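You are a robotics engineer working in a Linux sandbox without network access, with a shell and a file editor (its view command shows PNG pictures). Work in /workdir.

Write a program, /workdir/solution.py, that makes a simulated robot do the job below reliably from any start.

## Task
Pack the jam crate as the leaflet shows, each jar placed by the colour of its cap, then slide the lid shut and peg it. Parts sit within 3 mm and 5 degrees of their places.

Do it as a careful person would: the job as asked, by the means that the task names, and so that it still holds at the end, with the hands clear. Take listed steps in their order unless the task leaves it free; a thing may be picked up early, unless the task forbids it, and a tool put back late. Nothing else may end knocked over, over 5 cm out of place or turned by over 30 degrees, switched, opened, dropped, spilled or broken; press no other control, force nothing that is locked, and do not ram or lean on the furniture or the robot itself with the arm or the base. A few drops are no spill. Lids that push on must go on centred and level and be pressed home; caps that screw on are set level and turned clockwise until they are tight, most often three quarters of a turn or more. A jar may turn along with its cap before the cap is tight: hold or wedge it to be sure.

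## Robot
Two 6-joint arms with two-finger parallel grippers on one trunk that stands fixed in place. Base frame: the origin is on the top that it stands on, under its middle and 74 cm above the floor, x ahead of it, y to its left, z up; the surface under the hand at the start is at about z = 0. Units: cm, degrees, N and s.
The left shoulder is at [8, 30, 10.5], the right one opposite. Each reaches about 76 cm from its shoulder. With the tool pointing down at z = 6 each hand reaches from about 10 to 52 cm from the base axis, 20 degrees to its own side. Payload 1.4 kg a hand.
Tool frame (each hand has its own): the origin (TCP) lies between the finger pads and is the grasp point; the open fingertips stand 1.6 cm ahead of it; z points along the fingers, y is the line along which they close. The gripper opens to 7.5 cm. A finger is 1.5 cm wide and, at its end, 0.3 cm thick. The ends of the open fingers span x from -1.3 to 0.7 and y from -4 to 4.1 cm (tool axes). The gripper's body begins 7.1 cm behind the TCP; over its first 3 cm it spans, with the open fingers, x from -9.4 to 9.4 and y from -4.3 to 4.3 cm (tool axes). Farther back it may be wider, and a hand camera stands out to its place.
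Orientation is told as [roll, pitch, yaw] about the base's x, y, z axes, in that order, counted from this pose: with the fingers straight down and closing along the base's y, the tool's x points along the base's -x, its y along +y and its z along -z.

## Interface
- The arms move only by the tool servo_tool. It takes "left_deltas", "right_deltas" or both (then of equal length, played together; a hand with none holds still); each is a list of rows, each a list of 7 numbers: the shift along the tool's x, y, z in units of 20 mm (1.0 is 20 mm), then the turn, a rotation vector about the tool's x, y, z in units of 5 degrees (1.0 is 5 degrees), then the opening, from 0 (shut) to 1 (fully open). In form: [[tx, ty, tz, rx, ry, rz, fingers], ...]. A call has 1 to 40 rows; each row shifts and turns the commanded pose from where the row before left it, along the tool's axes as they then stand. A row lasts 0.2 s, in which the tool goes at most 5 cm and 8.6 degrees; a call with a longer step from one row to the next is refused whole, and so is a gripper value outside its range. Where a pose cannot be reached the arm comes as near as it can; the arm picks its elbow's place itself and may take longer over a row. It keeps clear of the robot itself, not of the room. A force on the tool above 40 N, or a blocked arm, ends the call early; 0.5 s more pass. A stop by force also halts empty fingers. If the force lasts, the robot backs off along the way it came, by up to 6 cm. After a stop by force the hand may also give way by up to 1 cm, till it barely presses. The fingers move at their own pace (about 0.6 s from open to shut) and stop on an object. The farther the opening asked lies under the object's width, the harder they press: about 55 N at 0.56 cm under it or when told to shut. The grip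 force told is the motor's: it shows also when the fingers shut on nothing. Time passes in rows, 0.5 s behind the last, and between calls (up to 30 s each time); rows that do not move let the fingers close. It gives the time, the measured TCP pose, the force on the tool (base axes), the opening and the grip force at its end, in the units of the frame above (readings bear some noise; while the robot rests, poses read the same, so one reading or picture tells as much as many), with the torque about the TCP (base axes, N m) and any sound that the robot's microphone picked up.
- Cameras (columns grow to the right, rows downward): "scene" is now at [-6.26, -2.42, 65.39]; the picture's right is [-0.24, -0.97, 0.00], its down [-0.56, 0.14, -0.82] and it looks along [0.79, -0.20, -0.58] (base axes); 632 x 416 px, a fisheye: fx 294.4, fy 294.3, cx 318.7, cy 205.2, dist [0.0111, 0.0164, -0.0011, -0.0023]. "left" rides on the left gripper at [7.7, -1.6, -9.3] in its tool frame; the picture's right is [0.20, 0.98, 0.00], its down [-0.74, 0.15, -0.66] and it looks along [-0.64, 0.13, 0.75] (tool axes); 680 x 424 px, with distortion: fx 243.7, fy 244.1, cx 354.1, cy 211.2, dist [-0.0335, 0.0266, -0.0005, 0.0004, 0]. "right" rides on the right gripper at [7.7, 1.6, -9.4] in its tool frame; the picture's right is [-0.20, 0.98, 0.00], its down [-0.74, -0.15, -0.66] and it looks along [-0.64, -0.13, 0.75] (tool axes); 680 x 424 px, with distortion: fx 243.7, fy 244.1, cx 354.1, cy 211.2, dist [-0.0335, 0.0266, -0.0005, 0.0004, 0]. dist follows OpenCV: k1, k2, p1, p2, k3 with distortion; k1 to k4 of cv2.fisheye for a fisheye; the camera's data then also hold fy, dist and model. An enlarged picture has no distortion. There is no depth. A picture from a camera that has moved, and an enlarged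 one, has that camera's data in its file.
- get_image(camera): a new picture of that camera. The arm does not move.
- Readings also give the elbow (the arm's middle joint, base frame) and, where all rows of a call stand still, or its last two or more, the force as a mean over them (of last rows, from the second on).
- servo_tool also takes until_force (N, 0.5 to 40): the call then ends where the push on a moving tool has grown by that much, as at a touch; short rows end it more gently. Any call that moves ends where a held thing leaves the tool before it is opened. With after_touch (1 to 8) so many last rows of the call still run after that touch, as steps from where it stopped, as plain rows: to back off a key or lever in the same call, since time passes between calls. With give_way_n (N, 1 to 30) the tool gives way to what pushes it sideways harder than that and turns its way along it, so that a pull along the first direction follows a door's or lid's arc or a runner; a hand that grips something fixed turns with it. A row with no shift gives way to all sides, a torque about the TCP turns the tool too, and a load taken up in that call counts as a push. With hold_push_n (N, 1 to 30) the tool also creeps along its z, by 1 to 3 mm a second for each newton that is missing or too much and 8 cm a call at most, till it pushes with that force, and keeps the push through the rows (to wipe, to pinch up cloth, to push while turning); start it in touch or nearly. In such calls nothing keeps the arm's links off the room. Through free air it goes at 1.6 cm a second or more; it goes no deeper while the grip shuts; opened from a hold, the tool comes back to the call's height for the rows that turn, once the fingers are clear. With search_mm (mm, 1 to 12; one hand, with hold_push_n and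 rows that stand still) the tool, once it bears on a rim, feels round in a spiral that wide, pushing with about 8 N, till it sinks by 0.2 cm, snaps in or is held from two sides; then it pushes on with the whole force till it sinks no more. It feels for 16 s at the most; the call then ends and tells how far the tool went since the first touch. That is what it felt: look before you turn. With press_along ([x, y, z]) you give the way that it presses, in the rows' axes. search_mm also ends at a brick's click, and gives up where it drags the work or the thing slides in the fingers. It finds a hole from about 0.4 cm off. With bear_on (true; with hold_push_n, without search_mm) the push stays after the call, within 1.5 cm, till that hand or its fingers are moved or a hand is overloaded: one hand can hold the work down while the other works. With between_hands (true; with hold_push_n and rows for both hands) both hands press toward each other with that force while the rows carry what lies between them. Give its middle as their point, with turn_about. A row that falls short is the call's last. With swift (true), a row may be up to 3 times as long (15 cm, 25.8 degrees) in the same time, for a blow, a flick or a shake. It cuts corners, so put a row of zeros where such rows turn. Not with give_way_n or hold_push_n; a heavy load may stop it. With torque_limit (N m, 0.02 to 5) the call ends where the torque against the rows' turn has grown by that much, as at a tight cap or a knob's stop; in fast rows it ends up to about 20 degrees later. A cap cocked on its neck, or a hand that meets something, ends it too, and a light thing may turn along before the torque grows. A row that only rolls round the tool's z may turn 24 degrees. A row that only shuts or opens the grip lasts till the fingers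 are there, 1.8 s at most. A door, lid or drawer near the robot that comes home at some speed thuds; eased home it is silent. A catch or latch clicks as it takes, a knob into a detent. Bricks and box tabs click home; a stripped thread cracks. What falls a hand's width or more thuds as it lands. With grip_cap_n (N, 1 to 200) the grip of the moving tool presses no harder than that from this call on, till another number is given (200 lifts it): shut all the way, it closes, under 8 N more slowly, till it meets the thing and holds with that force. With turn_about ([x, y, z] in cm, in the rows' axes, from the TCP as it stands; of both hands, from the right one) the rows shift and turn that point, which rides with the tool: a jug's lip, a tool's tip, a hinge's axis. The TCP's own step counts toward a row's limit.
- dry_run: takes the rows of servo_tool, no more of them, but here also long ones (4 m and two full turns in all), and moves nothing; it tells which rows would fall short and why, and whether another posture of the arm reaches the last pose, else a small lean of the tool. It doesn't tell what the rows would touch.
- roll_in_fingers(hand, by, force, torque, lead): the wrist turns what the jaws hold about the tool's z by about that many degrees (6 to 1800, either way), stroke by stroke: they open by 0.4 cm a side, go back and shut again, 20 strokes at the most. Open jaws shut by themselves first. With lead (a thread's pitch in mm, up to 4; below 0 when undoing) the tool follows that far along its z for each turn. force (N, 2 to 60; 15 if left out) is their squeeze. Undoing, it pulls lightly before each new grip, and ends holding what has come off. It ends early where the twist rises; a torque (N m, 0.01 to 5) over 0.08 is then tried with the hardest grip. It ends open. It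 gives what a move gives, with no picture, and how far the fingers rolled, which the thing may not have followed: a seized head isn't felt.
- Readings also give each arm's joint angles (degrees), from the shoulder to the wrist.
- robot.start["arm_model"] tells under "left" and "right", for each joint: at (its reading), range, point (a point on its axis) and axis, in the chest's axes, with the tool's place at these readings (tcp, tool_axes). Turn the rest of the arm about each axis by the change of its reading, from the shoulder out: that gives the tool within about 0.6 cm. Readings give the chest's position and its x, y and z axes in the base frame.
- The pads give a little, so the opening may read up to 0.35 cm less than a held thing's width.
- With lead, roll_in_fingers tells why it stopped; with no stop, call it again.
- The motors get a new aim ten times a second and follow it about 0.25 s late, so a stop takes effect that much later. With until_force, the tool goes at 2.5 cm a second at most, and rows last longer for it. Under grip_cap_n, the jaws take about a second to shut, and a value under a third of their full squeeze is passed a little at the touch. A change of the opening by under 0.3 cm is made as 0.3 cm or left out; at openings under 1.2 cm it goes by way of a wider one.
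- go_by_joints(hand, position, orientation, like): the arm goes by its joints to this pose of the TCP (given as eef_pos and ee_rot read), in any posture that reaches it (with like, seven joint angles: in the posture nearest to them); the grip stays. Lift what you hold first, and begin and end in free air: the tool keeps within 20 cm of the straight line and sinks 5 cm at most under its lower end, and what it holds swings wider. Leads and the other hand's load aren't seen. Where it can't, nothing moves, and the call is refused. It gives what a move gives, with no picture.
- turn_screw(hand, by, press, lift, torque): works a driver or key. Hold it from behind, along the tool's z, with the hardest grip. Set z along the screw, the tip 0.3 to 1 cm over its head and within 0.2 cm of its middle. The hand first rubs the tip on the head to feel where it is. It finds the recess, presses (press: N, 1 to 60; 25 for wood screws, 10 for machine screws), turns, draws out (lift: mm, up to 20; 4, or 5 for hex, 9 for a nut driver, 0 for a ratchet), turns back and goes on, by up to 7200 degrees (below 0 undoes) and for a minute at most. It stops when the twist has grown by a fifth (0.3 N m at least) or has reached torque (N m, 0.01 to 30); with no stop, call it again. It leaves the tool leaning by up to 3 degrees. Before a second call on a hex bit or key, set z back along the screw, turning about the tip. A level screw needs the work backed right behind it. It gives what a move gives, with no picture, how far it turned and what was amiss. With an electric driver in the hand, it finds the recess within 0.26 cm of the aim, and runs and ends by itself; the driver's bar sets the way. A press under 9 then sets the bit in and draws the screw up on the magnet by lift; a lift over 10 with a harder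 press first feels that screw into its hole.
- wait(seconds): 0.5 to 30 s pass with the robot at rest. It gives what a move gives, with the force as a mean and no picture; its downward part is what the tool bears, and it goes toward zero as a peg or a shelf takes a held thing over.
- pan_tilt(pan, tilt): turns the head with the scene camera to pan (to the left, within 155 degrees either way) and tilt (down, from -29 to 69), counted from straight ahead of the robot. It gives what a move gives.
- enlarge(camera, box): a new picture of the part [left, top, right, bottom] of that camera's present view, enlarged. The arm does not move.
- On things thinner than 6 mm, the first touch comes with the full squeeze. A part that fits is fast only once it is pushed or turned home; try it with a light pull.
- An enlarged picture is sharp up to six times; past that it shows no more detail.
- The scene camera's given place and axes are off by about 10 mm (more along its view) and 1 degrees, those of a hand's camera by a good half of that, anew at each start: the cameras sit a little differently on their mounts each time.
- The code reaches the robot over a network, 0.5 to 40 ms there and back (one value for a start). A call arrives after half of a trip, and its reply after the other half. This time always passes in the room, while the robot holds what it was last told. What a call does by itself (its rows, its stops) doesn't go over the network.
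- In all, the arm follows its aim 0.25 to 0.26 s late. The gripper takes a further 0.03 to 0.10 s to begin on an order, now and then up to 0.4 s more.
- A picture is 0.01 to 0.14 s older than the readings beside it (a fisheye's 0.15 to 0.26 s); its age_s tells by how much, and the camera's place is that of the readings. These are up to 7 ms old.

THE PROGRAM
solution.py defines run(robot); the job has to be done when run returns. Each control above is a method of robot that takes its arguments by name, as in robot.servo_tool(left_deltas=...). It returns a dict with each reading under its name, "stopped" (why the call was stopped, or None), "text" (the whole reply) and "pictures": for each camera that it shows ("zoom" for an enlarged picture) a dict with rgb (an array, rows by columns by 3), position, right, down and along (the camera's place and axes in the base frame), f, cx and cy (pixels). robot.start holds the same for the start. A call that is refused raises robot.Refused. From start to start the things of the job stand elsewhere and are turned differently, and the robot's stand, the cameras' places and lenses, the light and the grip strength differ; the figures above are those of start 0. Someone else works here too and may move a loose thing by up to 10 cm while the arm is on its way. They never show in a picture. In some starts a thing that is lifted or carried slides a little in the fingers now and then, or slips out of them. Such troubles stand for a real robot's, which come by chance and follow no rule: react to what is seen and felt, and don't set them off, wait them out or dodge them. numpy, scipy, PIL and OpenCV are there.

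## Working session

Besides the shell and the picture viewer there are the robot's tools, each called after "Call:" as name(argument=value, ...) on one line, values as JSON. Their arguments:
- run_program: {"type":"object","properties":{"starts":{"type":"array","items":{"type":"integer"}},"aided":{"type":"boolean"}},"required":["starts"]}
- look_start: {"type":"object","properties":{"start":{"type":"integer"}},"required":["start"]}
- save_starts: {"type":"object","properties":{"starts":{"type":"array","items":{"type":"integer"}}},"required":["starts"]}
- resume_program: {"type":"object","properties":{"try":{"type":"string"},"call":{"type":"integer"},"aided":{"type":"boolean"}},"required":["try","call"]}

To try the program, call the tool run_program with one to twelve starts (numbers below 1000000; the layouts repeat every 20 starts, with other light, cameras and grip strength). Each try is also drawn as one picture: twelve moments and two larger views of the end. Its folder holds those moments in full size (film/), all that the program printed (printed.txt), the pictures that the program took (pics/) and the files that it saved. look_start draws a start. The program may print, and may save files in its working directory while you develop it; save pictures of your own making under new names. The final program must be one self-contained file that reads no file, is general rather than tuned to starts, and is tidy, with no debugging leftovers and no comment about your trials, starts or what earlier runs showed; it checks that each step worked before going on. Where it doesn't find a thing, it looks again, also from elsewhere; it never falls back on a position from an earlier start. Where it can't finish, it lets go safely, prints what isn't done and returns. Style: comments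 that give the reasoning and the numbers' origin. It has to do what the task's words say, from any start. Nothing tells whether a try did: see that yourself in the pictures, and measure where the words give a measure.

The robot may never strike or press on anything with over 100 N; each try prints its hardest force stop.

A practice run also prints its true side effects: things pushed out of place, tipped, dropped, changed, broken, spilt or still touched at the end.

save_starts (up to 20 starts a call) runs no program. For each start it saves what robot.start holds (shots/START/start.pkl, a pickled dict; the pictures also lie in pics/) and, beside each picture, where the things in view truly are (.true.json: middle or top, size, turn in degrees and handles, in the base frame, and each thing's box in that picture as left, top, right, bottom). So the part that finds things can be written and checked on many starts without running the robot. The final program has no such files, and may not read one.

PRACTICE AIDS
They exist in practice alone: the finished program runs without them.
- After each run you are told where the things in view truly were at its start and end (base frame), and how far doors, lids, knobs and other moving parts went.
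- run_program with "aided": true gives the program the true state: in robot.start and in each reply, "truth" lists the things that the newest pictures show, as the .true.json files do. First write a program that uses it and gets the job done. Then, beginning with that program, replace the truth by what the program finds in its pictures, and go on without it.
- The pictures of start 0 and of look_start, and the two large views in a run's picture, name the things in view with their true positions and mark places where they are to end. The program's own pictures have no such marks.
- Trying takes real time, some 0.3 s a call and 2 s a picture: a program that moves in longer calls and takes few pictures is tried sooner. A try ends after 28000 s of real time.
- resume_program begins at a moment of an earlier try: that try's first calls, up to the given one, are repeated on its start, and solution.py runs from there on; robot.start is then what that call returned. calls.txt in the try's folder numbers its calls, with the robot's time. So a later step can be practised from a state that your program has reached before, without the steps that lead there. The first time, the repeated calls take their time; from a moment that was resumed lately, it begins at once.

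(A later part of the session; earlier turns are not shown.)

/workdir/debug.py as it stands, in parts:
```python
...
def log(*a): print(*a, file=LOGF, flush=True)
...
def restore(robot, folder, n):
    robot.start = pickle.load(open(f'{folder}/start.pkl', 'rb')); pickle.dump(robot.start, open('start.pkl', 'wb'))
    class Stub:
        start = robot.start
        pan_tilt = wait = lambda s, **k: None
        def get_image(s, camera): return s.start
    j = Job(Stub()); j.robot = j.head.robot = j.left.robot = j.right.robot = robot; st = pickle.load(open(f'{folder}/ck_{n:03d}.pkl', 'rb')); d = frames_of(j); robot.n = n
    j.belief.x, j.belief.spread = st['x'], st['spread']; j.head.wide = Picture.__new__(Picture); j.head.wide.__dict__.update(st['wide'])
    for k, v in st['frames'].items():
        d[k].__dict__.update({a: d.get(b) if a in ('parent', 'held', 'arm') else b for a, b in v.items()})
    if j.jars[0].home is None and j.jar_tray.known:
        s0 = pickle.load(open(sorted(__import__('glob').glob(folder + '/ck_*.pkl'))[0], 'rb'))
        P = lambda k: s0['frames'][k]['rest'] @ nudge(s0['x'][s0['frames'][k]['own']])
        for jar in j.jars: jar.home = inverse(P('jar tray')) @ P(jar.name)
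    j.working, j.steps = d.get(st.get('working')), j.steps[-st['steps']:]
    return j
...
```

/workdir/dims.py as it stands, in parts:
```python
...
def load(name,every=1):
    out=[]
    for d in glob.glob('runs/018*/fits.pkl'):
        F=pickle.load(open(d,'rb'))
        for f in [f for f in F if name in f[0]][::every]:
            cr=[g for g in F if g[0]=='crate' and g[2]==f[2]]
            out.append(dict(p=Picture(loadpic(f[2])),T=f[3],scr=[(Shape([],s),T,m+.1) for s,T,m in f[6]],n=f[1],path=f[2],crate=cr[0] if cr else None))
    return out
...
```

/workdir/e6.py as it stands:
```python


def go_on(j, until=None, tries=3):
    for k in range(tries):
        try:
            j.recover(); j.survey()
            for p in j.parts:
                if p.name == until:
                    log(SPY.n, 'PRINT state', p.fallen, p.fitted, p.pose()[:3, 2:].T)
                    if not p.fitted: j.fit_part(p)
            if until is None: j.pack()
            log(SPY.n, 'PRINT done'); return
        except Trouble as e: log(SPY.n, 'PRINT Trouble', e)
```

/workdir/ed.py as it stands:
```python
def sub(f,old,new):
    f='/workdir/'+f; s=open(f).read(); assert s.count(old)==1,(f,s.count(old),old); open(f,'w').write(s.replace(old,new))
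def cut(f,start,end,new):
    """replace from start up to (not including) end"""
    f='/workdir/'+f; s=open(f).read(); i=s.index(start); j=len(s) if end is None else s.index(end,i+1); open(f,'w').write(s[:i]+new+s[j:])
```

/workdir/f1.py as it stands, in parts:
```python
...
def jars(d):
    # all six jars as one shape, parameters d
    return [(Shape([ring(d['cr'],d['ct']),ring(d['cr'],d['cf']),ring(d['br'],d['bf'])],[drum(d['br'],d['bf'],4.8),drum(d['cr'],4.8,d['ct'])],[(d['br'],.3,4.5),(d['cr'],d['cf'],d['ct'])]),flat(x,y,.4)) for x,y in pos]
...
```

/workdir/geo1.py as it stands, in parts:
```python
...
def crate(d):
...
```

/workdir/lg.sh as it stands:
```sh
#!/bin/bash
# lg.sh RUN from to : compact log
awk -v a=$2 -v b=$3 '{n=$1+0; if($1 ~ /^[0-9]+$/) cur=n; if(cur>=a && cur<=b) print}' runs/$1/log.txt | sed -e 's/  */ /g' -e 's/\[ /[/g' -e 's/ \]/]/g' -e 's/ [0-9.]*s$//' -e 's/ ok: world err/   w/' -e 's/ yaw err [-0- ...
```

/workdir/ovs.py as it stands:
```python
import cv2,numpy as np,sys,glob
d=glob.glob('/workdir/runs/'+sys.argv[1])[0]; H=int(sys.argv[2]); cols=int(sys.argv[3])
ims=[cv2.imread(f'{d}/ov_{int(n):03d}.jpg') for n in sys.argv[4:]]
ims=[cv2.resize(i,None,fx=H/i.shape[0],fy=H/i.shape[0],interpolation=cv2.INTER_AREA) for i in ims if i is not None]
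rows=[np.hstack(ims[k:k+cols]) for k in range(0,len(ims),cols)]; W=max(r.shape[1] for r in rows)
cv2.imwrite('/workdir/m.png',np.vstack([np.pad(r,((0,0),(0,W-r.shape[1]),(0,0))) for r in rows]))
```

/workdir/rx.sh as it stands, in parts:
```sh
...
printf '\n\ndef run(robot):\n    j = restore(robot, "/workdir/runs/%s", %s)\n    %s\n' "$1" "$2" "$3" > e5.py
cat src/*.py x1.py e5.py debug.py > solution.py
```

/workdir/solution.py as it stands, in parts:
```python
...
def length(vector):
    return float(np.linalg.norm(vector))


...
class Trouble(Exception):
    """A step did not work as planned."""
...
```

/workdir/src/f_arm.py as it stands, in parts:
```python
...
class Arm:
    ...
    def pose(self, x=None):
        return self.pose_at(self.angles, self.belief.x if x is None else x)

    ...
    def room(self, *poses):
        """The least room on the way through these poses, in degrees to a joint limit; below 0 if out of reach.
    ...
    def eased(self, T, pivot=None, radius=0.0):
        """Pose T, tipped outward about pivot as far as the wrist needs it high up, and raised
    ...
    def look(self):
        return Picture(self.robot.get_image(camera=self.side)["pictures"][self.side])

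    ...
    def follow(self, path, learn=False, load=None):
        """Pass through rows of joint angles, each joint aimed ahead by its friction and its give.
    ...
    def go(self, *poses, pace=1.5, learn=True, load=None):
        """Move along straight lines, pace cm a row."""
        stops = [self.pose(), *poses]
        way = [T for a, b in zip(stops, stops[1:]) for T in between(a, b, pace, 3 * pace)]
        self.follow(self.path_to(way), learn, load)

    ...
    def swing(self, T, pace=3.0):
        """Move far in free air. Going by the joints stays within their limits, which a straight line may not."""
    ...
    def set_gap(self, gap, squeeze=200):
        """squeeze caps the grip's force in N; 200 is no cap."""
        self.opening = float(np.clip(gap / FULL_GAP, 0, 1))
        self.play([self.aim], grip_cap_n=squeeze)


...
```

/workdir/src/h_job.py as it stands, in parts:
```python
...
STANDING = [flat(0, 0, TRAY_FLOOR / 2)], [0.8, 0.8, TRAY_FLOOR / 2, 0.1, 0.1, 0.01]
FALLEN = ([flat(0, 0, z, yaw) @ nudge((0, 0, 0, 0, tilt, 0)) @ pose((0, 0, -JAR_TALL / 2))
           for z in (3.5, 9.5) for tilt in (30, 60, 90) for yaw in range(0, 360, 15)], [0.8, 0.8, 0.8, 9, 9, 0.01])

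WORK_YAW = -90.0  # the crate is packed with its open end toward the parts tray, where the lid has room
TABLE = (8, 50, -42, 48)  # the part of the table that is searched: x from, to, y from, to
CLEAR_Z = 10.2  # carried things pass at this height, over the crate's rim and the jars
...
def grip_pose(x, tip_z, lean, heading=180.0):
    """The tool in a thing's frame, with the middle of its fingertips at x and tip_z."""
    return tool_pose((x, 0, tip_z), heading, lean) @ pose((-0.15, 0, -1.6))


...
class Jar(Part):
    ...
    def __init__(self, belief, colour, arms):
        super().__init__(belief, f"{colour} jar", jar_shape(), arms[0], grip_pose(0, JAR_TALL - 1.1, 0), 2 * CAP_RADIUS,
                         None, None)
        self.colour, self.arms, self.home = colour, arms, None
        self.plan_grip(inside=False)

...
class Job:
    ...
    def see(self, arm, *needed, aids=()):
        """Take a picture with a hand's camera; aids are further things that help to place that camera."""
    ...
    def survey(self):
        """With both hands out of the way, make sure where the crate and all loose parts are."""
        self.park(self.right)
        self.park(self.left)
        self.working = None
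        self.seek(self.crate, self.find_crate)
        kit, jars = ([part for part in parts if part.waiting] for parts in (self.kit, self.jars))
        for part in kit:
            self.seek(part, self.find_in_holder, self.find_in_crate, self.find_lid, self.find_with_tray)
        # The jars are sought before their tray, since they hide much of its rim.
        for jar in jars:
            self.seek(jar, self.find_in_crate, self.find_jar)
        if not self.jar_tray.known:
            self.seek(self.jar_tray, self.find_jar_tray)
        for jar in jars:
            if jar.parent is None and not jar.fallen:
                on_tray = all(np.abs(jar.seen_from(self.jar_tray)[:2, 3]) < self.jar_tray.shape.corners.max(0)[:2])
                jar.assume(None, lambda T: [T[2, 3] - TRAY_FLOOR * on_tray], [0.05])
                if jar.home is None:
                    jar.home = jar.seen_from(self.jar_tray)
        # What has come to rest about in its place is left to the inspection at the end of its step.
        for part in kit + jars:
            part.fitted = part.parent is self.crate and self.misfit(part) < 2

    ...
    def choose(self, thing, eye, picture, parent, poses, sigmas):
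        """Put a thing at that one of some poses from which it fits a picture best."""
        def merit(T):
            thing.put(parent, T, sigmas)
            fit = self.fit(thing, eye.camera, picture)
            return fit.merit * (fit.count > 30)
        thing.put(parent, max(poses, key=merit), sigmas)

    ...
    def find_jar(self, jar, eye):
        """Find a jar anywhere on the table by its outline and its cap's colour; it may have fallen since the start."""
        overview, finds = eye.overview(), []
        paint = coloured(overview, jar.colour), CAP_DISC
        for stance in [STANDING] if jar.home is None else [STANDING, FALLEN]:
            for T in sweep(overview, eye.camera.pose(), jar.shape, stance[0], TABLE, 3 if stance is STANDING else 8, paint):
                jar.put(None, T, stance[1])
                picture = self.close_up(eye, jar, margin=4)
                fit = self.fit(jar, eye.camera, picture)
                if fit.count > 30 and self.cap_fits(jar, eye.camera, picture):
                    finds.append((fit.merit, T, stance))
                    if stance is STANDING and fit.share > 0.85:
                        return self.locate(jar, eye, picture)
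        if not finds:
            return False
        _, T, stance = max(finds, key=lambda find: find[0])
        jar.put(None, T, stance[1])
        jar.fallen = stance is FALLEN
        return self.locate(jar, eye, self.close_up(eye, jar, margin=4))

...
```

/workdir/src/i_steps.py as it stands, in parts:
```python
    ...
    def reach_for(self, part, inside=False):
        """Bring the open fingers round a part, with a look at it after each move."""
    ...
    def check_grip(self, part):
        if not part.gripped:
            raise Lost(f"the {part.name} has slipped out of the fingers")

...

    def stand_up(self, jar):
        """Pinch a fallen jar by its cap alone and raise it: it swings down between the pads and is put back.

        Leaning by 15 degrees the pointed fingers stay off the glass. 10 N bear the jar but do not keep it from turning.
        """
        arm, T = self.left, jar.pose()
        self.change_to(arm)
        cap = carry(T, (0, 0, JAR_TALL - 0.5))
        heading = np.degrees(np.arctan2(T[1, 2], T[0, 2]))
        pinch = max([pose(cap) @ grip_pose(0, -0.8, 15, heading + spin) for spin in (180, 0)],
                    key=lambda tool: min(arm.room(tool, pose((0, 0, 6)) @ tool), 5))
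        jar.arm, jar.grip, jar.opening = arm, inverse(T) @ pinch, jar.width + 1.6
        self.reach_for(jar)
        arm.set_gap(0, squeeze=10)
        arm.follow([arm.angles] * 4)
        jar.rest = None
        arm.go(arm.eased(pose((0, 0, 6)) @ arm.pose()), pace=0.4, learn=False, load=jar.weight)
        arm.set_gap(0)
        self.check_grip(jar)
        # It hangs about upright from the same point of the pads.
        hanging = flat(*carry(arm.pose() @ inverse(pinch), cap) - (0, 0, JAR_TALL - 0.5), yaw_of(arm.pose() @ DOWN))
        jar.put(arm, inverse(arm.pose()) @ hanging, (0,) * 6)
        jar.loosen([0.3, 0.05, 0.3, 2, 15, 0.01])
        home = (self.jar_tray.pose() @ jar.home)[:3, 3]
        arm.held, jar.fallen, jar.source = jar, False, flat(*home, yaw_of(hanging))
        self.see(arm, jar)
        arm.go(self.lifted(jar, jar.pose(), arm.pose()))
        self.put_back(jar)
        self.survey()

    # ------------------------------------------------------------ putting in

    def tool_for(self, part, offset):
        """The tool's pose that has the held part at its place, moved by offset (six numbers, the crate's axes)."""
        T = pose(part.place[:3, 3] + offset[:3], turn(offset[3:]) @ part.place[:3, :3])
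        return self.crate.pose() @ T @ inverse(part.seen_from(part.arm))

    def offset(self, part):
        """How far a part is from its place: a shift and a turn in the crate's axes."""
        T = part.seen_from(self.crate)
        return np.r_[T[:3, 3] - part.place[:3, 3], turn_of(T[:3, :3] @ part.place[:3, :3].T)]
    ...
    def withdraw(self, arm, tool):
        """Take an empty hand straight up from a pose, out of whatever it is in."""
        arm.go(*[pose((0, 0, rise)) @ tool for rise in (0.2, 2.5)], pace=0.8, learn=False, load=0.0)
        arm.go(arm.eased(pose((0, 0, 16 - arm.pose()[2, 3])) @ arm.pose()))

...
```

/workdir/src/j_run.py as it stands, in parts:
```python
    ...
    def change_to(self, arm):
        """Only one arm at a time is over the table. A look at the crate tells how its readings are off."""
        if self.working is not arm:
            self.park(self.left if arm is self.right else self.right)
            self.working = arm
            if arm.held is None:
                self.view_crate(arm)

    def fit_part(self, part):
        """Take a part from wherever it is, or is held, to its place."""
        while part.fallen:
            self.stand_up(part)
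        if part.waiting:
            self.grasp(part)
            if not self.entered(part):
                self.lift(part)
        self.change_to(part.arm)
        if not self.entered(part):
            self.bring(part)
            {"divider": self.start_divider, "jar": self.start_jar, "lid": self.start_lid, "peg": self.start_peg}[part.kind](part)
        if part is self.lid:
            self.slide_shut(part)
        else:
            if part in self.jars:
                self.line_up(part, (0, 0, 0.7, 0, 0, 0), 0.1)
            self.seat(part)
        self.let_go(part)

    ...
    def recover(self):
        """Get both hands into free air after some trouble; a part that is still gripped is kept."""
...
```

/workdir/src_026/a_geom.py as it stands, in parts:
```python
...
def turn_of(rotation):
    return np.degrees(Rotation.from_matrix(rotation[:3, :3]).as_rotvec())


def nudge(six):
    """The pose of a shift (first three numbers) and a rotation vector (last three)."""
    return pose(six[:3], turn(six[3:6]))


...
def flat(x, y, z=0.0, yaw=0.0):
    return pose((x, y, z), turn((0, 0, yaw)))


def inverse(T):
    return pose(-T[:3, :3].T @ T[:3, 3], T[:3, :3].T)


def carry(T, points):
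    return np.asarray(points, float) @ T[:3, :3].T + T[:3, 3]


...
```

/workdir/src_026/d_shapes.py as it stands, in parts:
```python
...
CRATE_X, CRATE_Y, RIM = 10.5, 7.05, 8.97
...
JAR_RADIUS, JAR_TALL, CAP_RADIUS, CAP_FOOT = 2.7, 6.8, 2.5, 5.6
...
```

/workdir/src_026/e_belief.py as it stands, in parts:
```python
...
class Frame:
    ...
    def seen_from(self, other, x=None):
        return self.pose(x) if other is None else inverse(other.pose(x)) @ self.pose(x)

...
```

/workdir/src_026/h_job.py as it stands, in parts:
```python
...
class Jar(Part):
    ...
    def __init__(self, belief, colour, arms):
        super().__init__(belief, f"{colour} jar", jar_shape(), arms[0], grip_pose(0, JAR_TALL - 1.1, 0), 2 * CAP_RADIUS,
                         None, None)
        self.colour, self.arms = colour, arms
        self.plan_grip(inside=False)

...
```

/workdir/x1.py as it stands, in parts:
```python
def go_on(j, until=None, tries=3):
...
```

```bash
cd /workdir && python3 - <<'E'
from ed import *
cut('src/i_steps.py','''    def stand_up(self, jar):''','''    # ------------------------------------------------------------ putting in''','''    def stand_up(self, jar):
        """Take a fallen jar to the free table beyond the crate, and roll it up there over the edge of its foot.

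        A pinch of 12 N on the cap alone bears the jar but lets it turn between the pads. The table's friction
        turns it once it is within some 55 degrees of upright; leaning the hand gets it that far.
        """
        arm, T = self.left, jar.pose()
        self.change_to(arm)
        cap = flat(*carry(T, (0, 0, PINCH_Z)), np.degrees(np.arctan2(T[1, 2], T[0, 2])))
        # The hand's spin to the jar, its lean at first and at last, and the heading at which that last lean is in reach.
        spin, lean, last_lean, heading = max(
            [(180, 15, -25, 50), (0, 0, 35, -90)],
            key=lambda way: min(arm.room(*[pose((0, 0, z)) @ cap @ grip_pose(0, -0.8, way[1], way[0]) for z in (0, 4)]), 5))
        pinch, last_pinch = (grip_pose(0, -0.8, angle, spin) for angle in (lean, last_lean))
        spot = flat(*carry(self.crate.pose(), (2, CRATE_Y + 8.5, 0)), heading - spin)

        def rolled(tilt, rise):
            edge = flat(JAR_RADIUS, 0) @ nudge((0, 0, 0, 0, tilt, 0))
            return spot @ pose(carry(edge, (-JAR_RADIUS, 0, PINCH_Z)) + (-JAR_RADIUS, 0, rise))

        high = [arm.eased(pose((0, 0, CLEAR_Z + JAR_TALL - W[2, 3])) @ W @ pinch) for W in (cap, rolled(45, 0))]
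        jar.arm, jar.grip, jar.opening = arm, inverse(T) @ cap @ pinch, jar.width + 1.6
        self.reach_for(jar)
        arm.set_gap(0, squeeze=12)
        arm.follow([arm.angles] * 4)
        jar.rest = None
        self.check_grip(jar)
        arm.go(pose((0, 0, 4)) @ arm.pose(), high[0], pace=0.7, learn=False, load=jar.weight)
        arm.swing(high[1], pace=1.5)
        arm.go(arm.eased(rolled(45, 2.5) @ last_pinch), pace=1.0)
        self.check_grip(jar)
        hanging = [inverse(last_pinch) @ nudge((0, 0, 0, 0, tilt, 0)) @ pose((0, 0, -PINCH_Z)) for tilt in range(-10, 70, 10)]
        self.choose(jar, arm, arm.look(), arm, hanging, [0.5, 0.1, 0.3, 2, 5, 0.01])
        self.see(arm, jar)
        tilt = turn_of(inverse(spot) @ jar.pose())[1]
        arm.go(*[arm.eased(W @ last_pinch) for W in [rolled(tilt, 1.0)] + [rolled(t, -0.4) for t in np.linspace(tilt, 0, 6)]],
               pace=0.4, learn=False, load=0.0)
        arm.set_gap(jar.opening)
        jar.parent, jar.rest = None, None
        self.withdraw(arm, arm.pose())
        self.survey()

''')
sub('src/h_job.py','''WORK_YAW = -90.0''','''PINCH_Z = JAR_TALL - 0.5  # a fallen jar is pinched this far from its foot, where the fingers stay off the glass

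WORK_YAW = -90.0''')
sub('src/h_job.py','''                if jar.home is None:
                    jar.home = jar.seen_from(self.jar_tray)
''','')
sub('src/h_job.py','''self.colour, self.arms, self.home = colour, arms, None''','''self.colour, self.arms = colour, arms''')
sub('src/h_job.py','''for stance in [STANDING] if jar.home is None else [STANDING, FALLEN]:''','''for stance in [STANDING, FALLEN] if any(other.source is not None for other in self.jars) else [STANDING]:''')
sub('src/h_job.py','''it may have fallen since the start."""''','''once one was handled, it may have fallen."""''')
cut('debug.py','''    if j.jars[0].home is None''','''    j.working, j.steps = d.get''','')
E
cp e6.py x1.py; ./rx.sh 026_start5 181 'go_on(j, "red jar", 1)'
```

```text
(no output)
```

Call:
resume_program(try="026_start5", call=181, aided=true)

```text
start 5: the program ran to its end; ended at 569 s after 154 calls; force stops 0; side effects: none; picture: runs/032_start5/film.png
truly, at the start (base frame, cm): jam crate middle [34.7, 3.5, 4.5], turned -95.0 degrees; long divider middle [44.0, -25.0, 3.0], turned -90.0 degrees; short divider middle [38.5, -18.2, 3.0], turned -90.0 degrees; short divider middle [38.5, -31.8, 3.0], turned -90.0 degrees; strawberry jam jar middle [34.7, 22.4, 3.8], turned -120.0 degrees; quince jam jar middle [42.8, 31.9, 3.8], turned -106.0 degrees; plum jam jar middle [25.9, 21.7, 3.8], turned -92.0 degrees; gooseberry jam jar middle [43.5, 23.1, 3.8], turned -78.0 degrees; apricot jam jar middle [25.2, 30.5, 3.8], turned -64.0 degrees; blueberry jam jar middle [34.0, 31.2, 3.8], turned -50.0 degrees; sliding lid middle [28.0, -22.8, 3.0], turned -90.0 degrees; lid peg middle [27.5, -35.8, 2.3], turned -90.0 degrees; green tray middle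 [34.4, 26.8, 0.8], turned -85.0 degrees; green tray middle [33.5, -25.0, 1.1], turned -90.0 degrees; yellow t-shirt middle [43.7, 53.6, 3.4], its own corners (two of the hem, then the upper outer ends) [[43.7, 46.7, 0.2], [43.7, 52.4, 0.1], [53.0, 56.5, 0.1], [35.5, 47.7, 0.5]], the middle of its top edge [44.2, 62.7, 0.2], 21% lying open; jam crate leaflet middle [60.0, 6.0, 13.3], turned -90.0 degrees
truly, at the end (base frame, cm): jam crate middle [24.3, 3.0, 4.5], turned -90.0 degrees; long divider middle [24.2, 3.0, 3.2], turned -90.0 degrees; short divider middle [24.2, 6.1, 3.2], turned -180.0 degrees; short divider middle [24.2, -0.1, 3.2], turned -179.0 degrees; strawberry jam jar middle [27.2, 9.1, 4.0], turned 141.0 degrees; quince jam jar middle [42.8, 31.9, 3.8], turned -106.0 degrees; plum jam jar middle [25.7, 21.9, 3.8], turned -91.0 degrees; gooseberry jam jar middle [43.5, 23.1, 3.8], turned -78.0 degrees; apricot jam jar middle [25.2, 30.5, 3.8], turned -64.0 degrees; blueberry jam jar middle [34.3, 31.3, 3.8], turned -47.0 degrees; sliding lid middle [28.0, -22.7, 3.0], turned -90.0 degrees; lid peg middle [27.5, -35.8, 2.3], turned -90.0 degrees; green tray middle [33.5, -25.0, 1.1], turned -90.0 degrees; green tray middle [34.4, 26.8, 0.8], turned -85.0 degrees; jam crate leaflet middle [60.0, 6.0, 13.3], turned -90.0 degrees
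```

```bash
cd /workdir && ./lg.sh 032_start5 211 999 | grep 'red jar\|PRINT\|STOP\|go \|tilt [1-9]\| > ' | grep -v '> seek' | head -50
```

```text
 211 fit red jar share 0.95 n 85 odd 3.5 shift [-0.51 0.27 -0.2 0.21 0.37 -0.]
   w [-0.54 -0.4 -0.08] in crate [-20.85 10.56 2.99] true [-20.82 10.66 3.1] tilt 90
 212 go left [34.85 26.37 6.87] miss [0.33 -0.22 0.09] [-0.14 -0.67 0.01] F [0.9 1.2 2.5] gap 6.6
 213 fit red jar share 0.91 n 107 odd 4.7 shift [-0.07 -0.06 -0.15 0.26 0.33 -0.02]
   w [-0.54 -0.44 -0.08] in crate [-20.82 10.56 3.] true [-20.82 10.66 3.1] tilt 90
 214 go left [34.85 26.34 3.86] miss [0.03 -0.01 0.23] [-0.08 -0.29 0.] F [0.3 -0.8 2.6] gap 6.6
 215 go left [34.85 26.34 3.86] miss [0.01 -0. 0.23] [-0.05 -0.2 -0.02] F [-0.5 -0.6 3.] gap 6.6
 216 go left [34.85 26.34 3.86] miss [0. -0.03 0.22] [-0.05 -0.2 -0.03] F [0. 0.2 2.3] gap 6.6
 217 go left [34.85 26.34 3.86] miss [0. -0.03 0.21] [-0.05 -0.2 -0.03] F [0.2 -0.1 2.6] gap 6.6
 218 go left [34.85 26.34 3.86] miss [-0.01 -0.03 0.2] [-0.05 -0.2 -0.03] F [-0.1 -0.8 1.1] gap 6.6
 219 fit red jar share 0.88 n 85 odd 0.8 shift [-0.01 0.05 0.08 0.01 -0.03 0.01]
   w [-0.55 -0.42 -0.07] in crate [-20.83 10.56 3.] true [-20.82 10.66 3.1] tilt 90
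 222 go left [35.25 26.51 17.78] miss [0.16 0.21 -0.03] [0.86 0.16 -0.25] F [-0.7 0.6 -5.7] gap 4.9
 225 go left [37.73 -0.94 9.51] miss [-0.1 0.12 -0.08] [0.44 0.36 0.18] F [-9.1 2.8 -4.2] gap 4.9
 226 fit red jar share 0.48 n 155 odd 1.1 shift [-0.3 -0.02 -0.23 -0.72 -0.46 -0.01]
 226 fit red jar share 0.59 n 132 odd 7.5 shift [-1.3 0.02 -0.09 0.92 3.49 -0.]
 226 fit red jar share 0.56 n 106 odd 5.0 shift [-0.37 -0.05 -0.63 -0.18 -0.36 -0.01]
 226 fit red jar share 0.69 n 129 odd 6.9 shift [-0.67 0.1 -0.59 0.53 3.56 0.]
 226 fit red jar share 0.76 n 151 odd 10.1 shift [-0.96 0.13 -0.57 0.51 6.12 0.]
 226 fit red jar share 0.90 n 154 odd 8.9 shift [-0.95 0.05 -0.45 0.39 8.42 -0.01]
 226 fit red jar share 0.90 n 154 odd 3.4 shift [0.23 0.05 -0.51 0.39 -1.57 -0.]
 226 fit red jar share 0.90 n 154 odd 14.9 shift [1.41 0.05 -0.37 0.41 -11.53 -0.]
 227 fit red jar share 0.91 n 154 odd 3.5 shift [0.24 0.05 -0.51 0.41 -1.57 -0.]
   w [-1.25 -0.7 -0.02] in crate [1.94 15.52 6.53] true [1.78 15.87 6.6] tilt 49
 228 go left [41.1 3.07 6.54] miss [-0.42 -0.03 0.08] [0.21 0.58 -0.16] F [-2.8 -1.6 -0.1] gap 4.9
 230 go left [40.79 3.23 9.04] miss [-0.28 0.02 -0.14] [0.33 0.55 -0.08] F [-2.7 1.7 -2.9] gap 6.6
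 231 go left [40.51 3.25 16.] miss [-0.17 0.32 -0.84] [1.08 1.16 -0.02] F [4.4 -2.9 0.3] gap 6.6
 231 t=399 > survey
 236 fit red jar share 0.23 n 172 odd 0.5 shift [-0.05 0.04 0.04 0.07 -0.05 -0.]
236 cap red jar 0.0
 238 fit red jar share 0.26 n 290 odd 6.7 shift [-1.11 -0.23 0.54 -0.09 0.01 -0.]
238 cap red jar 1.0
 239 fit red jar share 0.27 n 267 odd 1.9 shift [-0.98 0.53 -0.1 0. 0.01 0.03]
239 cap red jar 0.85
 240 fit red jar share 0.98 n 62 odd 0.3 shift [0.04 0.28 -0.06 0.03 0.04 0.02]
240 cap red jar 0.0
 241 fit red jar share 0.80 n 267 odd 1.3 shift [0.75 -0.24 -0.36 -4.46 -0.42 0.]
241 cap red jar 1.0
 242 fit red jar share 0.77 n 267 odd 102.7 shift [6.65 3.36 -3.98 -4.59 -0.42 -0.]
242 cap red jar 1.0
 243 fit red jar share 0.65 n 174 odd 9.9 shift [1.65 -1.09 1.67 -0.38 6.37 -0.]
243 cap red jar 1.0
 244 fit red jar share 0.78 n 267 odd 4.3 shift [0.73 1.24 -0.2 10.52 -0.43 0.01]
244 cap red jar 1.0
 245 fit red jar share 0.49 n 184 odd 29.5 shift [3.28 -2.41 2.04 -3.54 -0.28 -0.]
245 cap red jar 1.0
 246 fit red jar share 0.61 n 185 odd 3.8 shift [1.22 -0.31 0.78 5.16 -5.02 0.]
246 cap red jar 1.0
 247 fit red jar share 0.50 n 193 odd 31.3 shift [3.94 -1.52 1.44 11.79 -5.49 0.01]
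247 cap red jar 0.96
```

```bash
cd /workdir && ./lg.sh 032_start5 248 300 | grep  'PRINT\|STOP\|go \|tilt [1-9]\| > \|true' | grep -v '> seek' | head -60; python3 ovs.py 032_start5 330 4 $(ls runs/032_start5/ov_* | sed 's/.*ov_//;s/.jpg//' | awk '$1>=219 && $1<=290' | head -16)
```

```text
   w [-0.97 -0.51 0.15] in crate [-0.68 17.41 2.78] true [-0.59 17.51 2.7] tilt 90
   w [-0.5 -0.41 -0.08] in crate [-19.04 1.93 3.72] true [-19.17 1.93 3.8] tilt 0
   w [-0.5 -0.45 -0.07] in crate [-29.05 19. 3.68] true [-28.87 19.21 3.8] tilt 0
   w [-0.58 -0.44 -0.11] in crate [-20.27 19.64 3.64] true [-20.06 19.75 3.8] tilt 0
   w [-0.79 -0.5 -0.04] in crate [-28.38 10.21 3.74] true [-28.42 10.7 3.8] tilt 0
   w [-0.52 -0.3 -0.02] in crate [-27.76 1.38 3.78] true [-27.78 1.59 3.8] tilt 0
 254 t=404 > stand_up red jar
 254 t=404 > view_crate left
   w [-0.54 -0.42 -0.07] in crate [-19.04 1.93 3.72] true [-19.17 1.93 3.8] tilt 0
   w [-0.58 -0.5 -0.1] in crate [-20.26 19.65 3.65] true [-20.06 19.75 3.8] tilt 0
   w [-0.73 -0.56 -0.04] in crate [-28.39 10.26 3.74] true [-28.42 10.7 3.8] tilt 0
   w [-0.55 -0.37 -0.04] in crate [-27.76 1.34 3.77] true [-27.78 1.59 3.8] tilt 0
   w [-0.75 -0.55 -0.15] in crate [-0.74 17.65 2.49] true [-0.59 17.51 2.7] tilt 90
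 260 go left [38.75 0.6 6.35] miss [-0.25 -0.19 0.21] [-0.34 -0.16 -0.03] F [0.9 -1. 2.1] gap 6.6
   w [-0.73 -0.53 -0.22] in crate [-0.75 17.67 2.42] true [-0.59 17.51 2.7] tilt 90
 262 go left [38.77 0.61 3.28] miss [0.09 0.01 0.04] [0.01 -0.08 0.19] F [-2.1 1.9 0.7] gap 6.6
   w [-0.74 -0.53 -0.19] in crate [-0.75 17.66 2.45] true [-0.59 17.51 2.7] tilt 90
 266 go left [38.53 0.63 17.78] miss [-0.13 -0.07 -0.39] [0.05 0.82 -0.06] F [2.4 -2.3 -4.4] gap 4.9
 268 go left [37.66 -0.93 9.51] miss [0.11 0.23 0.05] [0.18 0.1 0.22] F [-8.5 3.5 -4.8] gap 4.9
   w [-1. -0.59 -0.23] in crate [2.02 15.43 6.41] true [2.07 15.47 6.7] tilt 31
 271 go left [41.03 3.09 6.55] miss [-0.37 -0.39 0.39] [-0.66 0.38 -0.02] F [-10.6 1.5 -1.4] gap 4.9
 273 go left [40.95 3.05 9.23] miss [0.12 -0.14 0.16] [-0.32 -0.69 -0.08] F [-9.2 2.5 -2.7] gap 6.6
 274 go left [41.07 2.91 16.] miss [0.27 -0.02 -0.36] [-0.01 -0.33 -0.2] F [-0.1 -0.7 -1.7] gap 6.6
 274 t=484 > survey
   w [-1.24 -0.46 -0.1] in crate [25.54 3.66 2.86] true [25.46 3.46 3.] tilt 0
   w [-1.39 -0.45 -0.01] in crate [38.62 3.05 2.25] true [38.55 2.73 2.3] tilt 0
   w [-0.96 -0.6 0.12] in crate [-4.09 19.93 3.45] true [-3.95 20.07 3.4] tilt 0
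   w [-0.55 -0.46 -0.06] in crate [-19.06 1.89 3.73] true [-19.17 1.93 3.8] tilt 0
   w [-0.48 -0.54 -0.07] in crate [-29.05 19.02 3.68] true [-28.87 19.21 3.8] tilt 0
   w [-0.6 -0.53 -0.1] in crate [-20.26 19.62 3.65] true [-20.06 19.75 3.8] tilt 0
   w [-0.71 -0.55 -0.04] in crate [-28.41 10.28 3.74] true [-28.42 10.7 3.8] tilt 0
   w [-0.54 -0.35 -0.04] in crate [-27.78 1.35 3.76] true [-27.78 1.59 3.8] tilt 0
 286 t=489 > grasp red jar
 286 t=489 > view_crate left
   w [-0.53 -0.47 -0.06] in crate [-19.06 1.89 3.74] true [-19.17 1.93 3.8] tilt 0
   w [-0.45 -0.55 -0.07] in crate [-29.06 19.02 3.69] true [-28.87 19.21 3.8] tilt 0
   w [-0.57 -0.54 -0.09] in crate [-20.27 19.64 3.65] true [-20.06 19.75 3.8] tilt 0
   w [-0.53 -0.34 -0.04] in crate [-27.78 1.34 3.76] true [-27.78 1.59 3.8] tilt 0
   w [-0.66 -0.55 -0.06] in crate [-4.16 20.22 3.27] true [-3.95 20.07 3.4] tilt 0
 292 go left [43.47 6.6 9.94] miss [0.17 0.08 0.15] [-0.07 -0.35 0.1] F [6.8 -1.9 2.6] gap 6.6
   w [-0.69 -0.57 -0.07] in crate [-4.14 20.19 3.26] true [-3.95 20.07 3.4] tilt 0
 294 go left [43.44 6.58 6.94] miss [-0.17 -0.12 -0.11] [0.05 0.23 0.12] F [9.3 -3.3 1.6] gap 6.6
 295 go left [43.44 6.58 6.94] miss [0.13 -0.08 0.26] [-0.26 -0.33 -0.19] F [6.7 -4.6 2.] gap 6.6
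 296 go left [43.44 6.58 6.94] miss [0.09 -0.19 0.13] [-0.23 -0.23 0.01] F [1. -0.8 1.6] gap 6.6
 297 go left [43.44 6.58 6.94] miss [0.03 -0.03 0.06] [0. -0.06 0.11] F [5.4 -3.4 0.5] gap 6.6
   w [-0.68 -0.56 -0.07] in crate [-4.14 20.2 3.26] true [-3.95 20.07 3.4] tilt 0
 299 t=520 > lift red jar
 300 go left [43.42 6.46 9.57] miss [-0.15 0.04 -0.41] [0.06 0.3 0.01] F [-4.2 3.4 -3.6] gap 4.9
```

View /workdir/runs/032_start5/film.png

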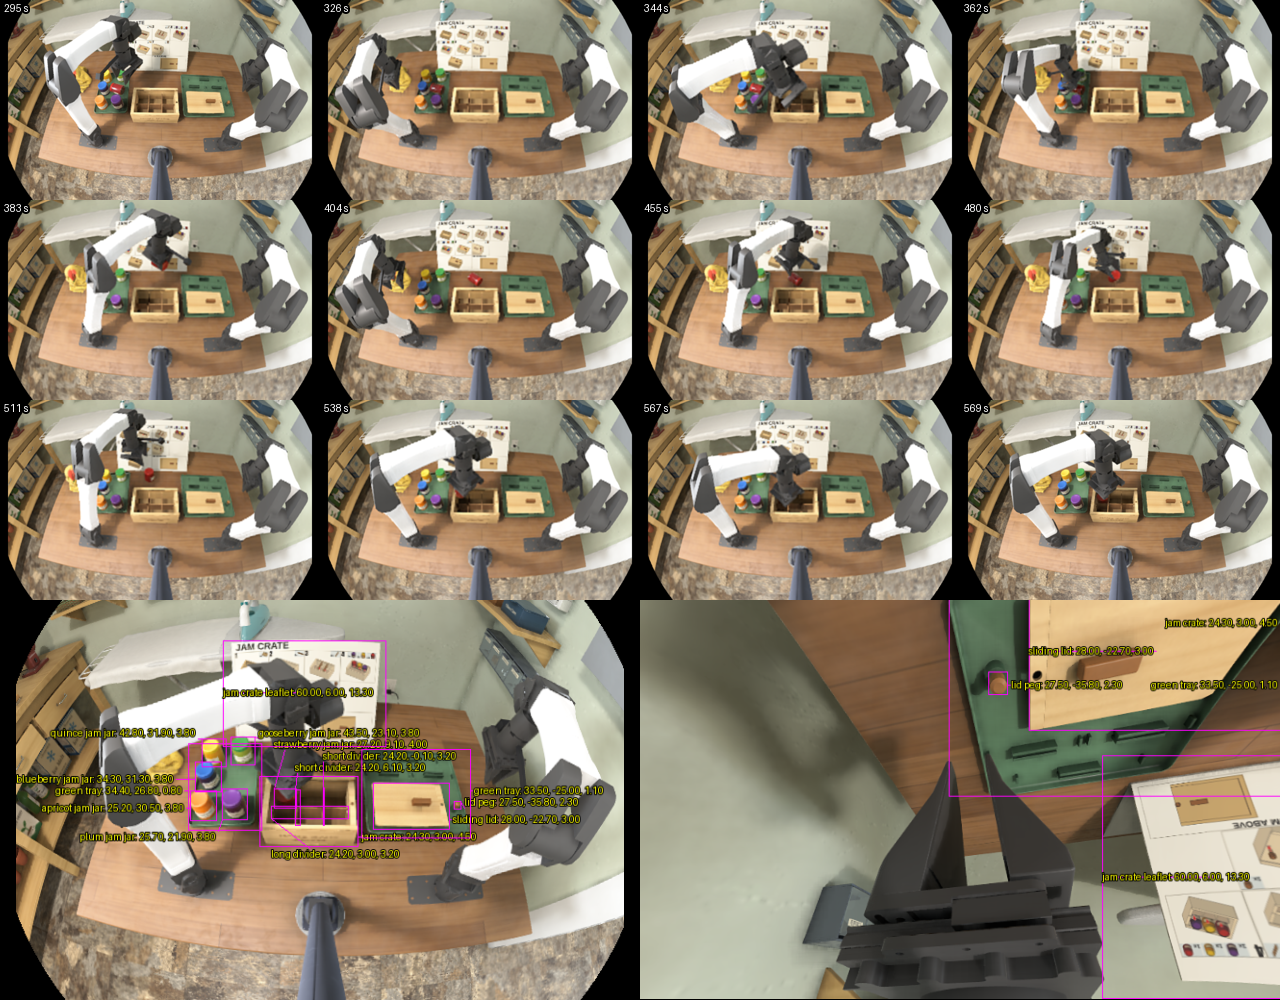

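```bash
cd /workdir && python3 - <<'E'
from ed import *
cut('src/i_steps.py','''    def stand_up(self, jar):''','''    # ------------------------------------------------------------ putting in''','''    def stand_up(self, jar):
        """Take a fallen jar by its cap to the free table beyond the crate, and set it on its foot there.

        It rights itself from within 38 degrees of upright, and leaning the hand gets it that far. For a margin it is
        rolled on over the edge of its foot: a pinch of 12 N bears it but lets it turn between the pads.
        """
        arm, T = self.left, jar.pose()
        self.change_to(arm)
        cap = flat(*carry(T, (0, 0, PINCH_Z)), np.degrees(np.arctan2(T[1, 2], T[0, 2])))
        # The hand's spin to the jar, its lean, the most that the wrist can add to that, and the heading at which it can.
        spin, lean, more, heading = max(
            [(180, 15, -60, 50), (0, -5, 55, -90)],
            key=lambda way: min(arm.room(*[pose((0, 0, z)) @ cap @ grip_pose(0, -0.8, way[1], way[0]) for z in (0, 4)]), 5))
        pinch = grip_pose(0, -0.8, lean, spin)
        leaned = grip_pose(0, -0.8, lean + more * min(np.degrees(np.arccos(T[2, 2])) / 75, 1), spin)
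        spot = flat(*carry(self.crate.pose(), (2, CRATE_Y + 7, PINCH_Z - 0.1)), heading - spin)
        high = [arm.eased(pose((0, 0, CLEAR_Z + JAR_TALL - W[2, 3])) @ W @ pinch) for W in (cap, spot)]
        down = [arm.eased(spot @ flat(x, 0, z) @ leaned) for x, z in ((0, 3), (0, 0), (-2.5, 0))]
        jar.arm, jar.grip, jar.opening = arm, inverse(T) @ cap @ pinch, jar.width + 1.6
        self.reach_for(jar)
        jar.rest = None
        arm.set_gap(0, squeeze=12)
        arm.follow([arm.angles] * 4)
        arm.go(pose((0, 0, 4)) @ arm.pose(), high[0], pace=0.7, learn=False, load=jar.weight)
        self.check_grip(jar)
        arm.swing(high[1], pace=1.5)
        arm.go(down[0], pace=1.0)
        arm.go(*down[1:], pace=0.4, learn=False, load=0.0)
        arm.set_gap(jar.opening)
        arm.follow([arm.angles] * 4)
        self.withdraw(arm, arm.pose())
        self.survey()
        if jar.fallen:
            raise Trouble(f"the {jar.name} does not stand up")

''')
sub('src/j_run.py','while part.fallen:','if part.fallen:')
E
cat >> x1.py <<'E'
def rescue(j, name, tries=3):
    jar = [p for p in j.jars if p.name == name][0]
    for k in range(tries):
        try:
            j.recover(); j.survey()
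            log(SPY.n, 'PRINT state', jar.fallen, jar.fitted, jar.pose()[:3, 2:].T.ravel())
            if jar.fallen: j.stand_up(jar)
            log(SPY.n, 'PRINT done', jar.fallen, jar.pose()[:3, 2:].T.ravel()); return
        except Trouble as e: log(SPY.n, 'PRINT Trouble', e)
E
cat > rall.sh <<'E'
#!/bin/bash
# one resuming solution for all the forced-drop states of run 026
cd /workdir
cat > e5.py <<'P'


def run(robot):
    table = {0: (510, 'orange'), 1: (519, 'orange'), 4: (183, 'red'), 5: (181, 'red'), 6: (168, 'red'), 7: (204, 'purple'), 10: (275, 'green'), 11: (273, 'green'), 8: (263, 'yellow'), 2: (411, None)}
    def gap(s):
        r = pickle.load(open(f'/workdir/runs/026_start{s}/replies.pkl', 'rb'))[table[s][0] - 1][1]
        return sum(length(np.array(r[k]) - robot.start[k]) for k in ('left_eef_pos', 'right_eef_pos'))
    s = min(table, key=gap); n, colour = table[s]
    j = restore(robot, f'/workdir/runs/026_start{s}', n)
    rescue(j, colour + ' jar') if colour else go_on(j)
P
cat src/*.py x1.py e5.py debug.py > solution.py
E
chmod +x rall.sh; ./rall.sh
cat > rv.sh <<'E'
#!/bin/bash
for d in "$@"; do echo "== $d"; grep -h 'PRINT\|STOPPED\|TEXT' /workdir/runs/$d*/log.txt | sed -e 's/  */ /g' | cut -c1-160; done
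E
chmod +x rv.sh
```

```text
(no output)
```

Call:
resume_program(try="026_start5", call=181, aided=true)

```text
start 5: the program ran to its end; ended at 405 s after 60 calls; force stops 0; side effects: none; picture: runs/033_start5/film.png
truly, at the start (base frame, cm): jam crate middle [34.7, 3.5, 4.5], turned -95.0 degrees; long divider middle [44.0, -25.0, 3.0], turned -90.0 degrees; short divider middle [38.5, -18.2, 3.0], turned -90.0 degrees; short divider middle [38.5, -31.8, 3.0], turned -90.0 degrees; strawberry jam jar middle [34.7, 22.4, 3.8], turned -120.0 degrees; quince jam jar middle [42.8, 31.9, 3.8], turned -106.0 degrees; plum jam jar middle [25.9, 21.7, 3.8], turned -92.0 degrees; gooseberry jam jar middle [43.5, 23.1, 3.8], turned -78.0 degrees; apricot jam jar middle [25.2, 30.5, 3.8], turned -64.0 degrees; blueberry jam jar middle [34.0, 31.2, 3.8], turned -50.0 degrees; sliding lid middle [28.0, -22.8, 3.0], turned -90.0 degrees; lid peg middle [27.5, -35.8, 2.3], turned -90.0 degrees; green tray middle [34.4, 26.8, 0.8], turned -85.0 degrees; green tray middle [33.5, -25.0, 1.1], turned -90.0 degrees; yellow t-shirt middle [43.7, 53.6, 3.4], its own corners (two of the hem, then the upper outer ends) [[43.7, 46.7, 0.2], [43.7, 52.4, 0.1], [53.0, 56.5, 0.1], [35.5, 47.7, 0.5]], the middle of its top edge [44.2, 62.7, 0.2], 21% lying open; jam crate leaflet middle [60.0, 6.0, 13.3], turned -90.0 degrees
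truly, at the end (base frame, cm): jam crate middle [24.1, 2.7, 4.5], turned -89.0 degrees; long divider middle [24.1, 2.8, 3.2], turned -89.0 degrees; short divider middle [24.0, 5.9, 3.2], turned -179.0 degrees; short divider middle [24.1, -0.3, 3.2], turned -179.0 degrees; strawberry jam jar middle [42.8, 5.5, 3.4], turned -18.0 degrees; quince jam jar middle [42.8, 31.9, 3.8], turned -106.0 degrees; plum jam jar middle [25.7, 21.9, 3.8], turned -91.0 degrees; gooseberry jam jar middle [43.5, 23.1, 3.8], turned -78.0 degrees; apricot jam jar middle [25.2, 30.5, 3.8], turned -64.0 degrees; blueberry jam jar middle [34.4, 31.4, 3.8], turned -46.0 degrees; sliding lid middle [28.0, -22.7, 3.0], turned -90.0 degrees; lid peg middle [27.5, -35.8, 2.3], turned -90.0 degrees; green tray middle [34.4, 26.8, 0.8], turned -85.0 degrees; green tray middle [33.5, -25.0, 1.1], turned -90.0 degrees; yellow t-shirt middle [43.7, 53.6, 3.4], its own corners (two of the hem, then the upper outer ends) [[43.7, 46.7, 0.2], [43.7, 52.4, 0.1], [53.0, 56.5, 0.1], [35.5, 47.7, 0.5]], the middle of its top edge [44.2, 62.7, 0.2], 21% lying open
```

Call:
resume_program(try="026_start4", call=183, aided=true)

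```text
start 4: the program ran to its end; ended at 401 s after 43 calls; force stops 0; side effects: none; picture: runs/034_start4/film.png
truly, at the start (base frame, cm): jam crate middle [32.8, 0.9, 4.5], turned 9.0 degrees; long divider middle [44.0, -25.0, 3.0], turned -90.0 degrees; short divider middle [38.5, -18.2, 3.0], turned -90.0 degrees; short divider middle [38.5, -31.8, 3.0], turned -90.0 degrees; strawberry jam jar middle [33.4, 21.8, 3.8], turned -127.0 degrees; quince jam jar middle [42.4, 30.3, 3.8], turned -113.0 degrees; plum jam jar middle [24.6, 22.0, 3.8], turned -99.0 degrees; gooseberry jam jar middle [42.2, 21.5, 3.8], turned -85.0 degrees; apricot jam jar middle [24.8, 30.8, 3.8], turned -71.0 degrees; blueberry jam jar middle [33.6, 30.6, 3.8], turned -57.0 degrees; sliding lid middle [28.0, -22.8, 3.0], turned -90.0 degrees; lid peg middle [27.5, -35.8, 2.3], turned -90.0 degrees; green tray middle [33.5, 26.2, 0.8], turned -92.0 degrees; green tray middle [33.5, -25.0, 1.1], turned -90.0 degrees; yellow t-shirt middle [43.7, 53.6, 3.4], its own corners (two of the hem, then the upper outer ends) [[43.7, 46.7, 0.2], [43.7, 52.4, 0.1], [53.0, 56.5, 0.1], [35.5, 47.7, 0.5]], the middle of its top edge [44.2, 62.7, 0.2], 21% lying open; jam crate leaflet middle [58.8, 5.5, 13.3], turned -91.0 degrees
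truly, at the end (base frame, cm): jam crate middle [23.2, 2.6, 4.5], turned -89.0 degrees; long divider middle [23.2, 2.7, 3.2], turned -89.0 degrees; short divider middle [23.2, 5.7, 3.2], turned -179.0 degrees; short divider middle [23.2, -0.5, 3.2], turned 1.0 degrees; strawberry jam jar middle [39.2, 4.4, 2.7], turned -42.0 degrees; quince jam jar middle [42.4, 30.3, 3.8], turned -113.0 degrees; plum jam jar middle [24.6, 22.0, 3.8], turned -99.0 degrees; gooseberry jam jar middle [42.2, 21.5, 3.8], turned -85.0 degrees; apricot jam jar middle [24.8, 30.8, 3.8], turned -71.0 degrees; blueberry jam jar middle [33.1, 31.2, 3.8], turned -60.0 degrees; sliding lid middle [28.0, -22.8, 3.0], turned -90.0 degrees; lid peg middle [27.5, -35.8, 2.3], turned -90.0 degrees; jam crate leaflet middle [60.6, 5.8, 13.3], turned -93.0 degrees; green tray middle [33.5, -25.0, 1.1], turned -90.0 degrees; green tray middle [33.5, 26.2, 0.8], turned -92.0 degrees
```

Call:
resume_program(try="026_start0", call=510, aided=true)

```text
start 0: the program ran to its end; ended at 825 s after 72 calls; force stops 0; side effects: none; picture: runs/035_start0/film.png
truly, at the start (base frame, cm): jam crate middle [37.3, 1.9, 4.5], turned -94.0 degrees; long divider middle [44.0, -25.0, 3.0], turned -90.0 degrees; short divider middle [38.5, -18.2, 3.0], turned -90.0 degrees; short divider middle [38.5, -31.8, 3.0], turned -90.0 degrees; strawberry jam jar middle [31.2, 21.9, 3.8], turned -123.0 degrees; quince jam jar middle [39.7, 31.0, 3.8], turned -109.0 degrees; plum jam jar middle [22.4, 21.7, 3.8], turned -95.0 degrees; gooseberry jam jar middle [40.0, 22.2, 3.8], turned -81.0 degrees; apricot jam jar middle [22.1, 30.5, 3.8], turned -67.0 degrees; blueberry jam jar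 middle [30.9, 30.7, 3.8], turned -53.0 degrees; sliding lid middle [28.0, -22.8, 3.0], turned -90.0 degrees; lid peg middle [27.5, -35.8, 2.3], turned -90.0 degrees; green tray middle [33.5, -25.0, 1.1], turned -90.0 degrees; green tray middle [31.1, 26.3, 0.8], turned -88.0 degrees; yellow t-shirt middle [43.7, 53.6, 3.4], its own corners (two of the hem, then the upper outer ends) [[43.7, 46.7, 0.2], [43.7, 52.4, 0.1], [53.0, 56.5, 0.1], [35.5, 47.7, 0.5]], the middle of its top edge [44.2, 62.7, 0.2], 21% lying open; jam crate leaflet middle [59.2, 8.4, 13.3], turned -88.0 degrees
truly, at the end (base frame, cm): jam crate middle [23.0, 3.0, 4.5], turned -90.0 degrees; long divider middle [23.0, 3.1, 3.2], turned -90.0 degrees; short divider middle [23.0, 6.2, 3.2], turned -177.0 degrees; short divider middle [23.0, 0.1, 3.2], turned -2.0 degrees; strawberry jam jar middle [26.0, 9.3, 4.0], turned 41.0 degrees; quince jam jar middle [26.0, 3.1, 4.0], turned -109.0 degrees; plum jam jar middle [26.0, -2.9, 4.0], turned -96.0 degrees; gooseberry jam jar middle [20.0, 9.2, 4.0], turned -10.0 degrees; apricot jam jar middle [20.2, 30.8, 3.6], turned -82.0 degrees; blueberry jam jar middle [19.9, -2.7, 4.0], turned -44.0 degrees; sliding lid middle [28.0, -22.8, 3.0], turned -90.0 degrees; lid peg middle [27.5, -35.8, 2.3], turned -90.0 degrees; green tray middle [33.5, -25.0, 1.1], turned -90.0 degrees; green tray middle [31.1, 26.3, 0.8], turned -88.0 degrees; jam crate leaflet middle [59.2, 8.4, 13.3], turned -88.0 degrees
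```

Call:
resume_program(try="026_start11", call=273, aided=true)

```text
start 11: the program ran to its end; ended at 464 s after 45 calls; force stops 0; side effects: none; picture: runs/036_start11/film.png
truly, at the start (base frame, cm): jam crate middle [33.2, 3.3, 4.5], turned -86.0 degrees; long divider middle [43.5, -24.2, 3.0], turned -92.0 degrees; short divider middle [38.3, -17.2, 3.0], turned -92.0 degrees; short divider middle [37.8, -30.7, 3.0], turned -92.0 degrees; strawberry jam jar middle [34.2, 21.9, 3.8], turned -121.0 degrees; quince jam jar middle [42.4, 31.2, 3.8], turned -107.0 degrees; plum jam jar middle [25.4, 21.3, 3.8], turned -93.0 degrees; gooseberry jam jar middle [42.9, 22.4, 3.8], turned -79.0 degrees; apricot jam jar middle [24.8, 30.1, 3.8], turned -65.0 degrees; blueberry jam jar middle [33.6, 30.7, 3.8], turned -51.0 degrees; sliding lid middle [27.6, -21.3, 3.0], turned -92.0 degrees; lid peg middle [26.6, -34.3, 2.3], turned -92.0 degrees; green tray middle [33.9, 26.3, 0.8], turned -86.0 degrees; green tray middle [33.1, -23.7, 1.1], turned -92.0 degrees; yellow t-shirt middle [43.7, 53.6, 3.4], its own corners (two of the hem, then the upper outer ends) [[43.7, 46.7, 0.2], [43.7, 52.4, 0.1], [53.0, 56.5, 0.1], [35.5, 47.7, 0.5]], the middle of its top edge [44.2, 62.7, 0.2], 21% lying open; jam crate leaflet middle [59.6, 5.3, 13.3], turned -89.0 degrees
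truly, at the end (base frame, cm): jam crate middle [24.1, 3.7, 4.5], turned -89.0 degrees; long divider middle [24.1, 3.8, 3.2], turned -89.0 degrees; short divider middle [24.0, 6.8, 3.2], turned -179.0 degrees; short divider middle [24.1, 0.7, 3.2], turned -178.0 degrees; strawberry jam jar middle [27.1, 9.9, 4.0], turned 84.0 degrees; quince jam jar middle [27.1, 3.7, 4.0], turned -106.0 degrees; plum jam jar middle [27.1, -2.3, 4.0], turned -93.0 degrees; gooseberry jam jar middle [25.6, 6.1, 10.1], turned 2.0 degrees; apricot jam jar middle [24.8, 30.1, 3.8], turned -65.0 degrees; blueberry jam jar middle [33.6, 30.7, 3.8], turned -51.0 degrees; sliding lid middle [27.6, -21.3, 3.0], turned -92.0 degrees; lid peg middle [26.6, -34.3, 2.3], turned -92.0 degrees; green tray middle [33.0, -23.7, 1.1], turned -92.0 degrees; green tray middle [33.9, 26.3, 0.8], turned -86.0 degrees; jam crate leaflet middle [59.6, 5.3, 13.3], turned -89.0 degrees
```

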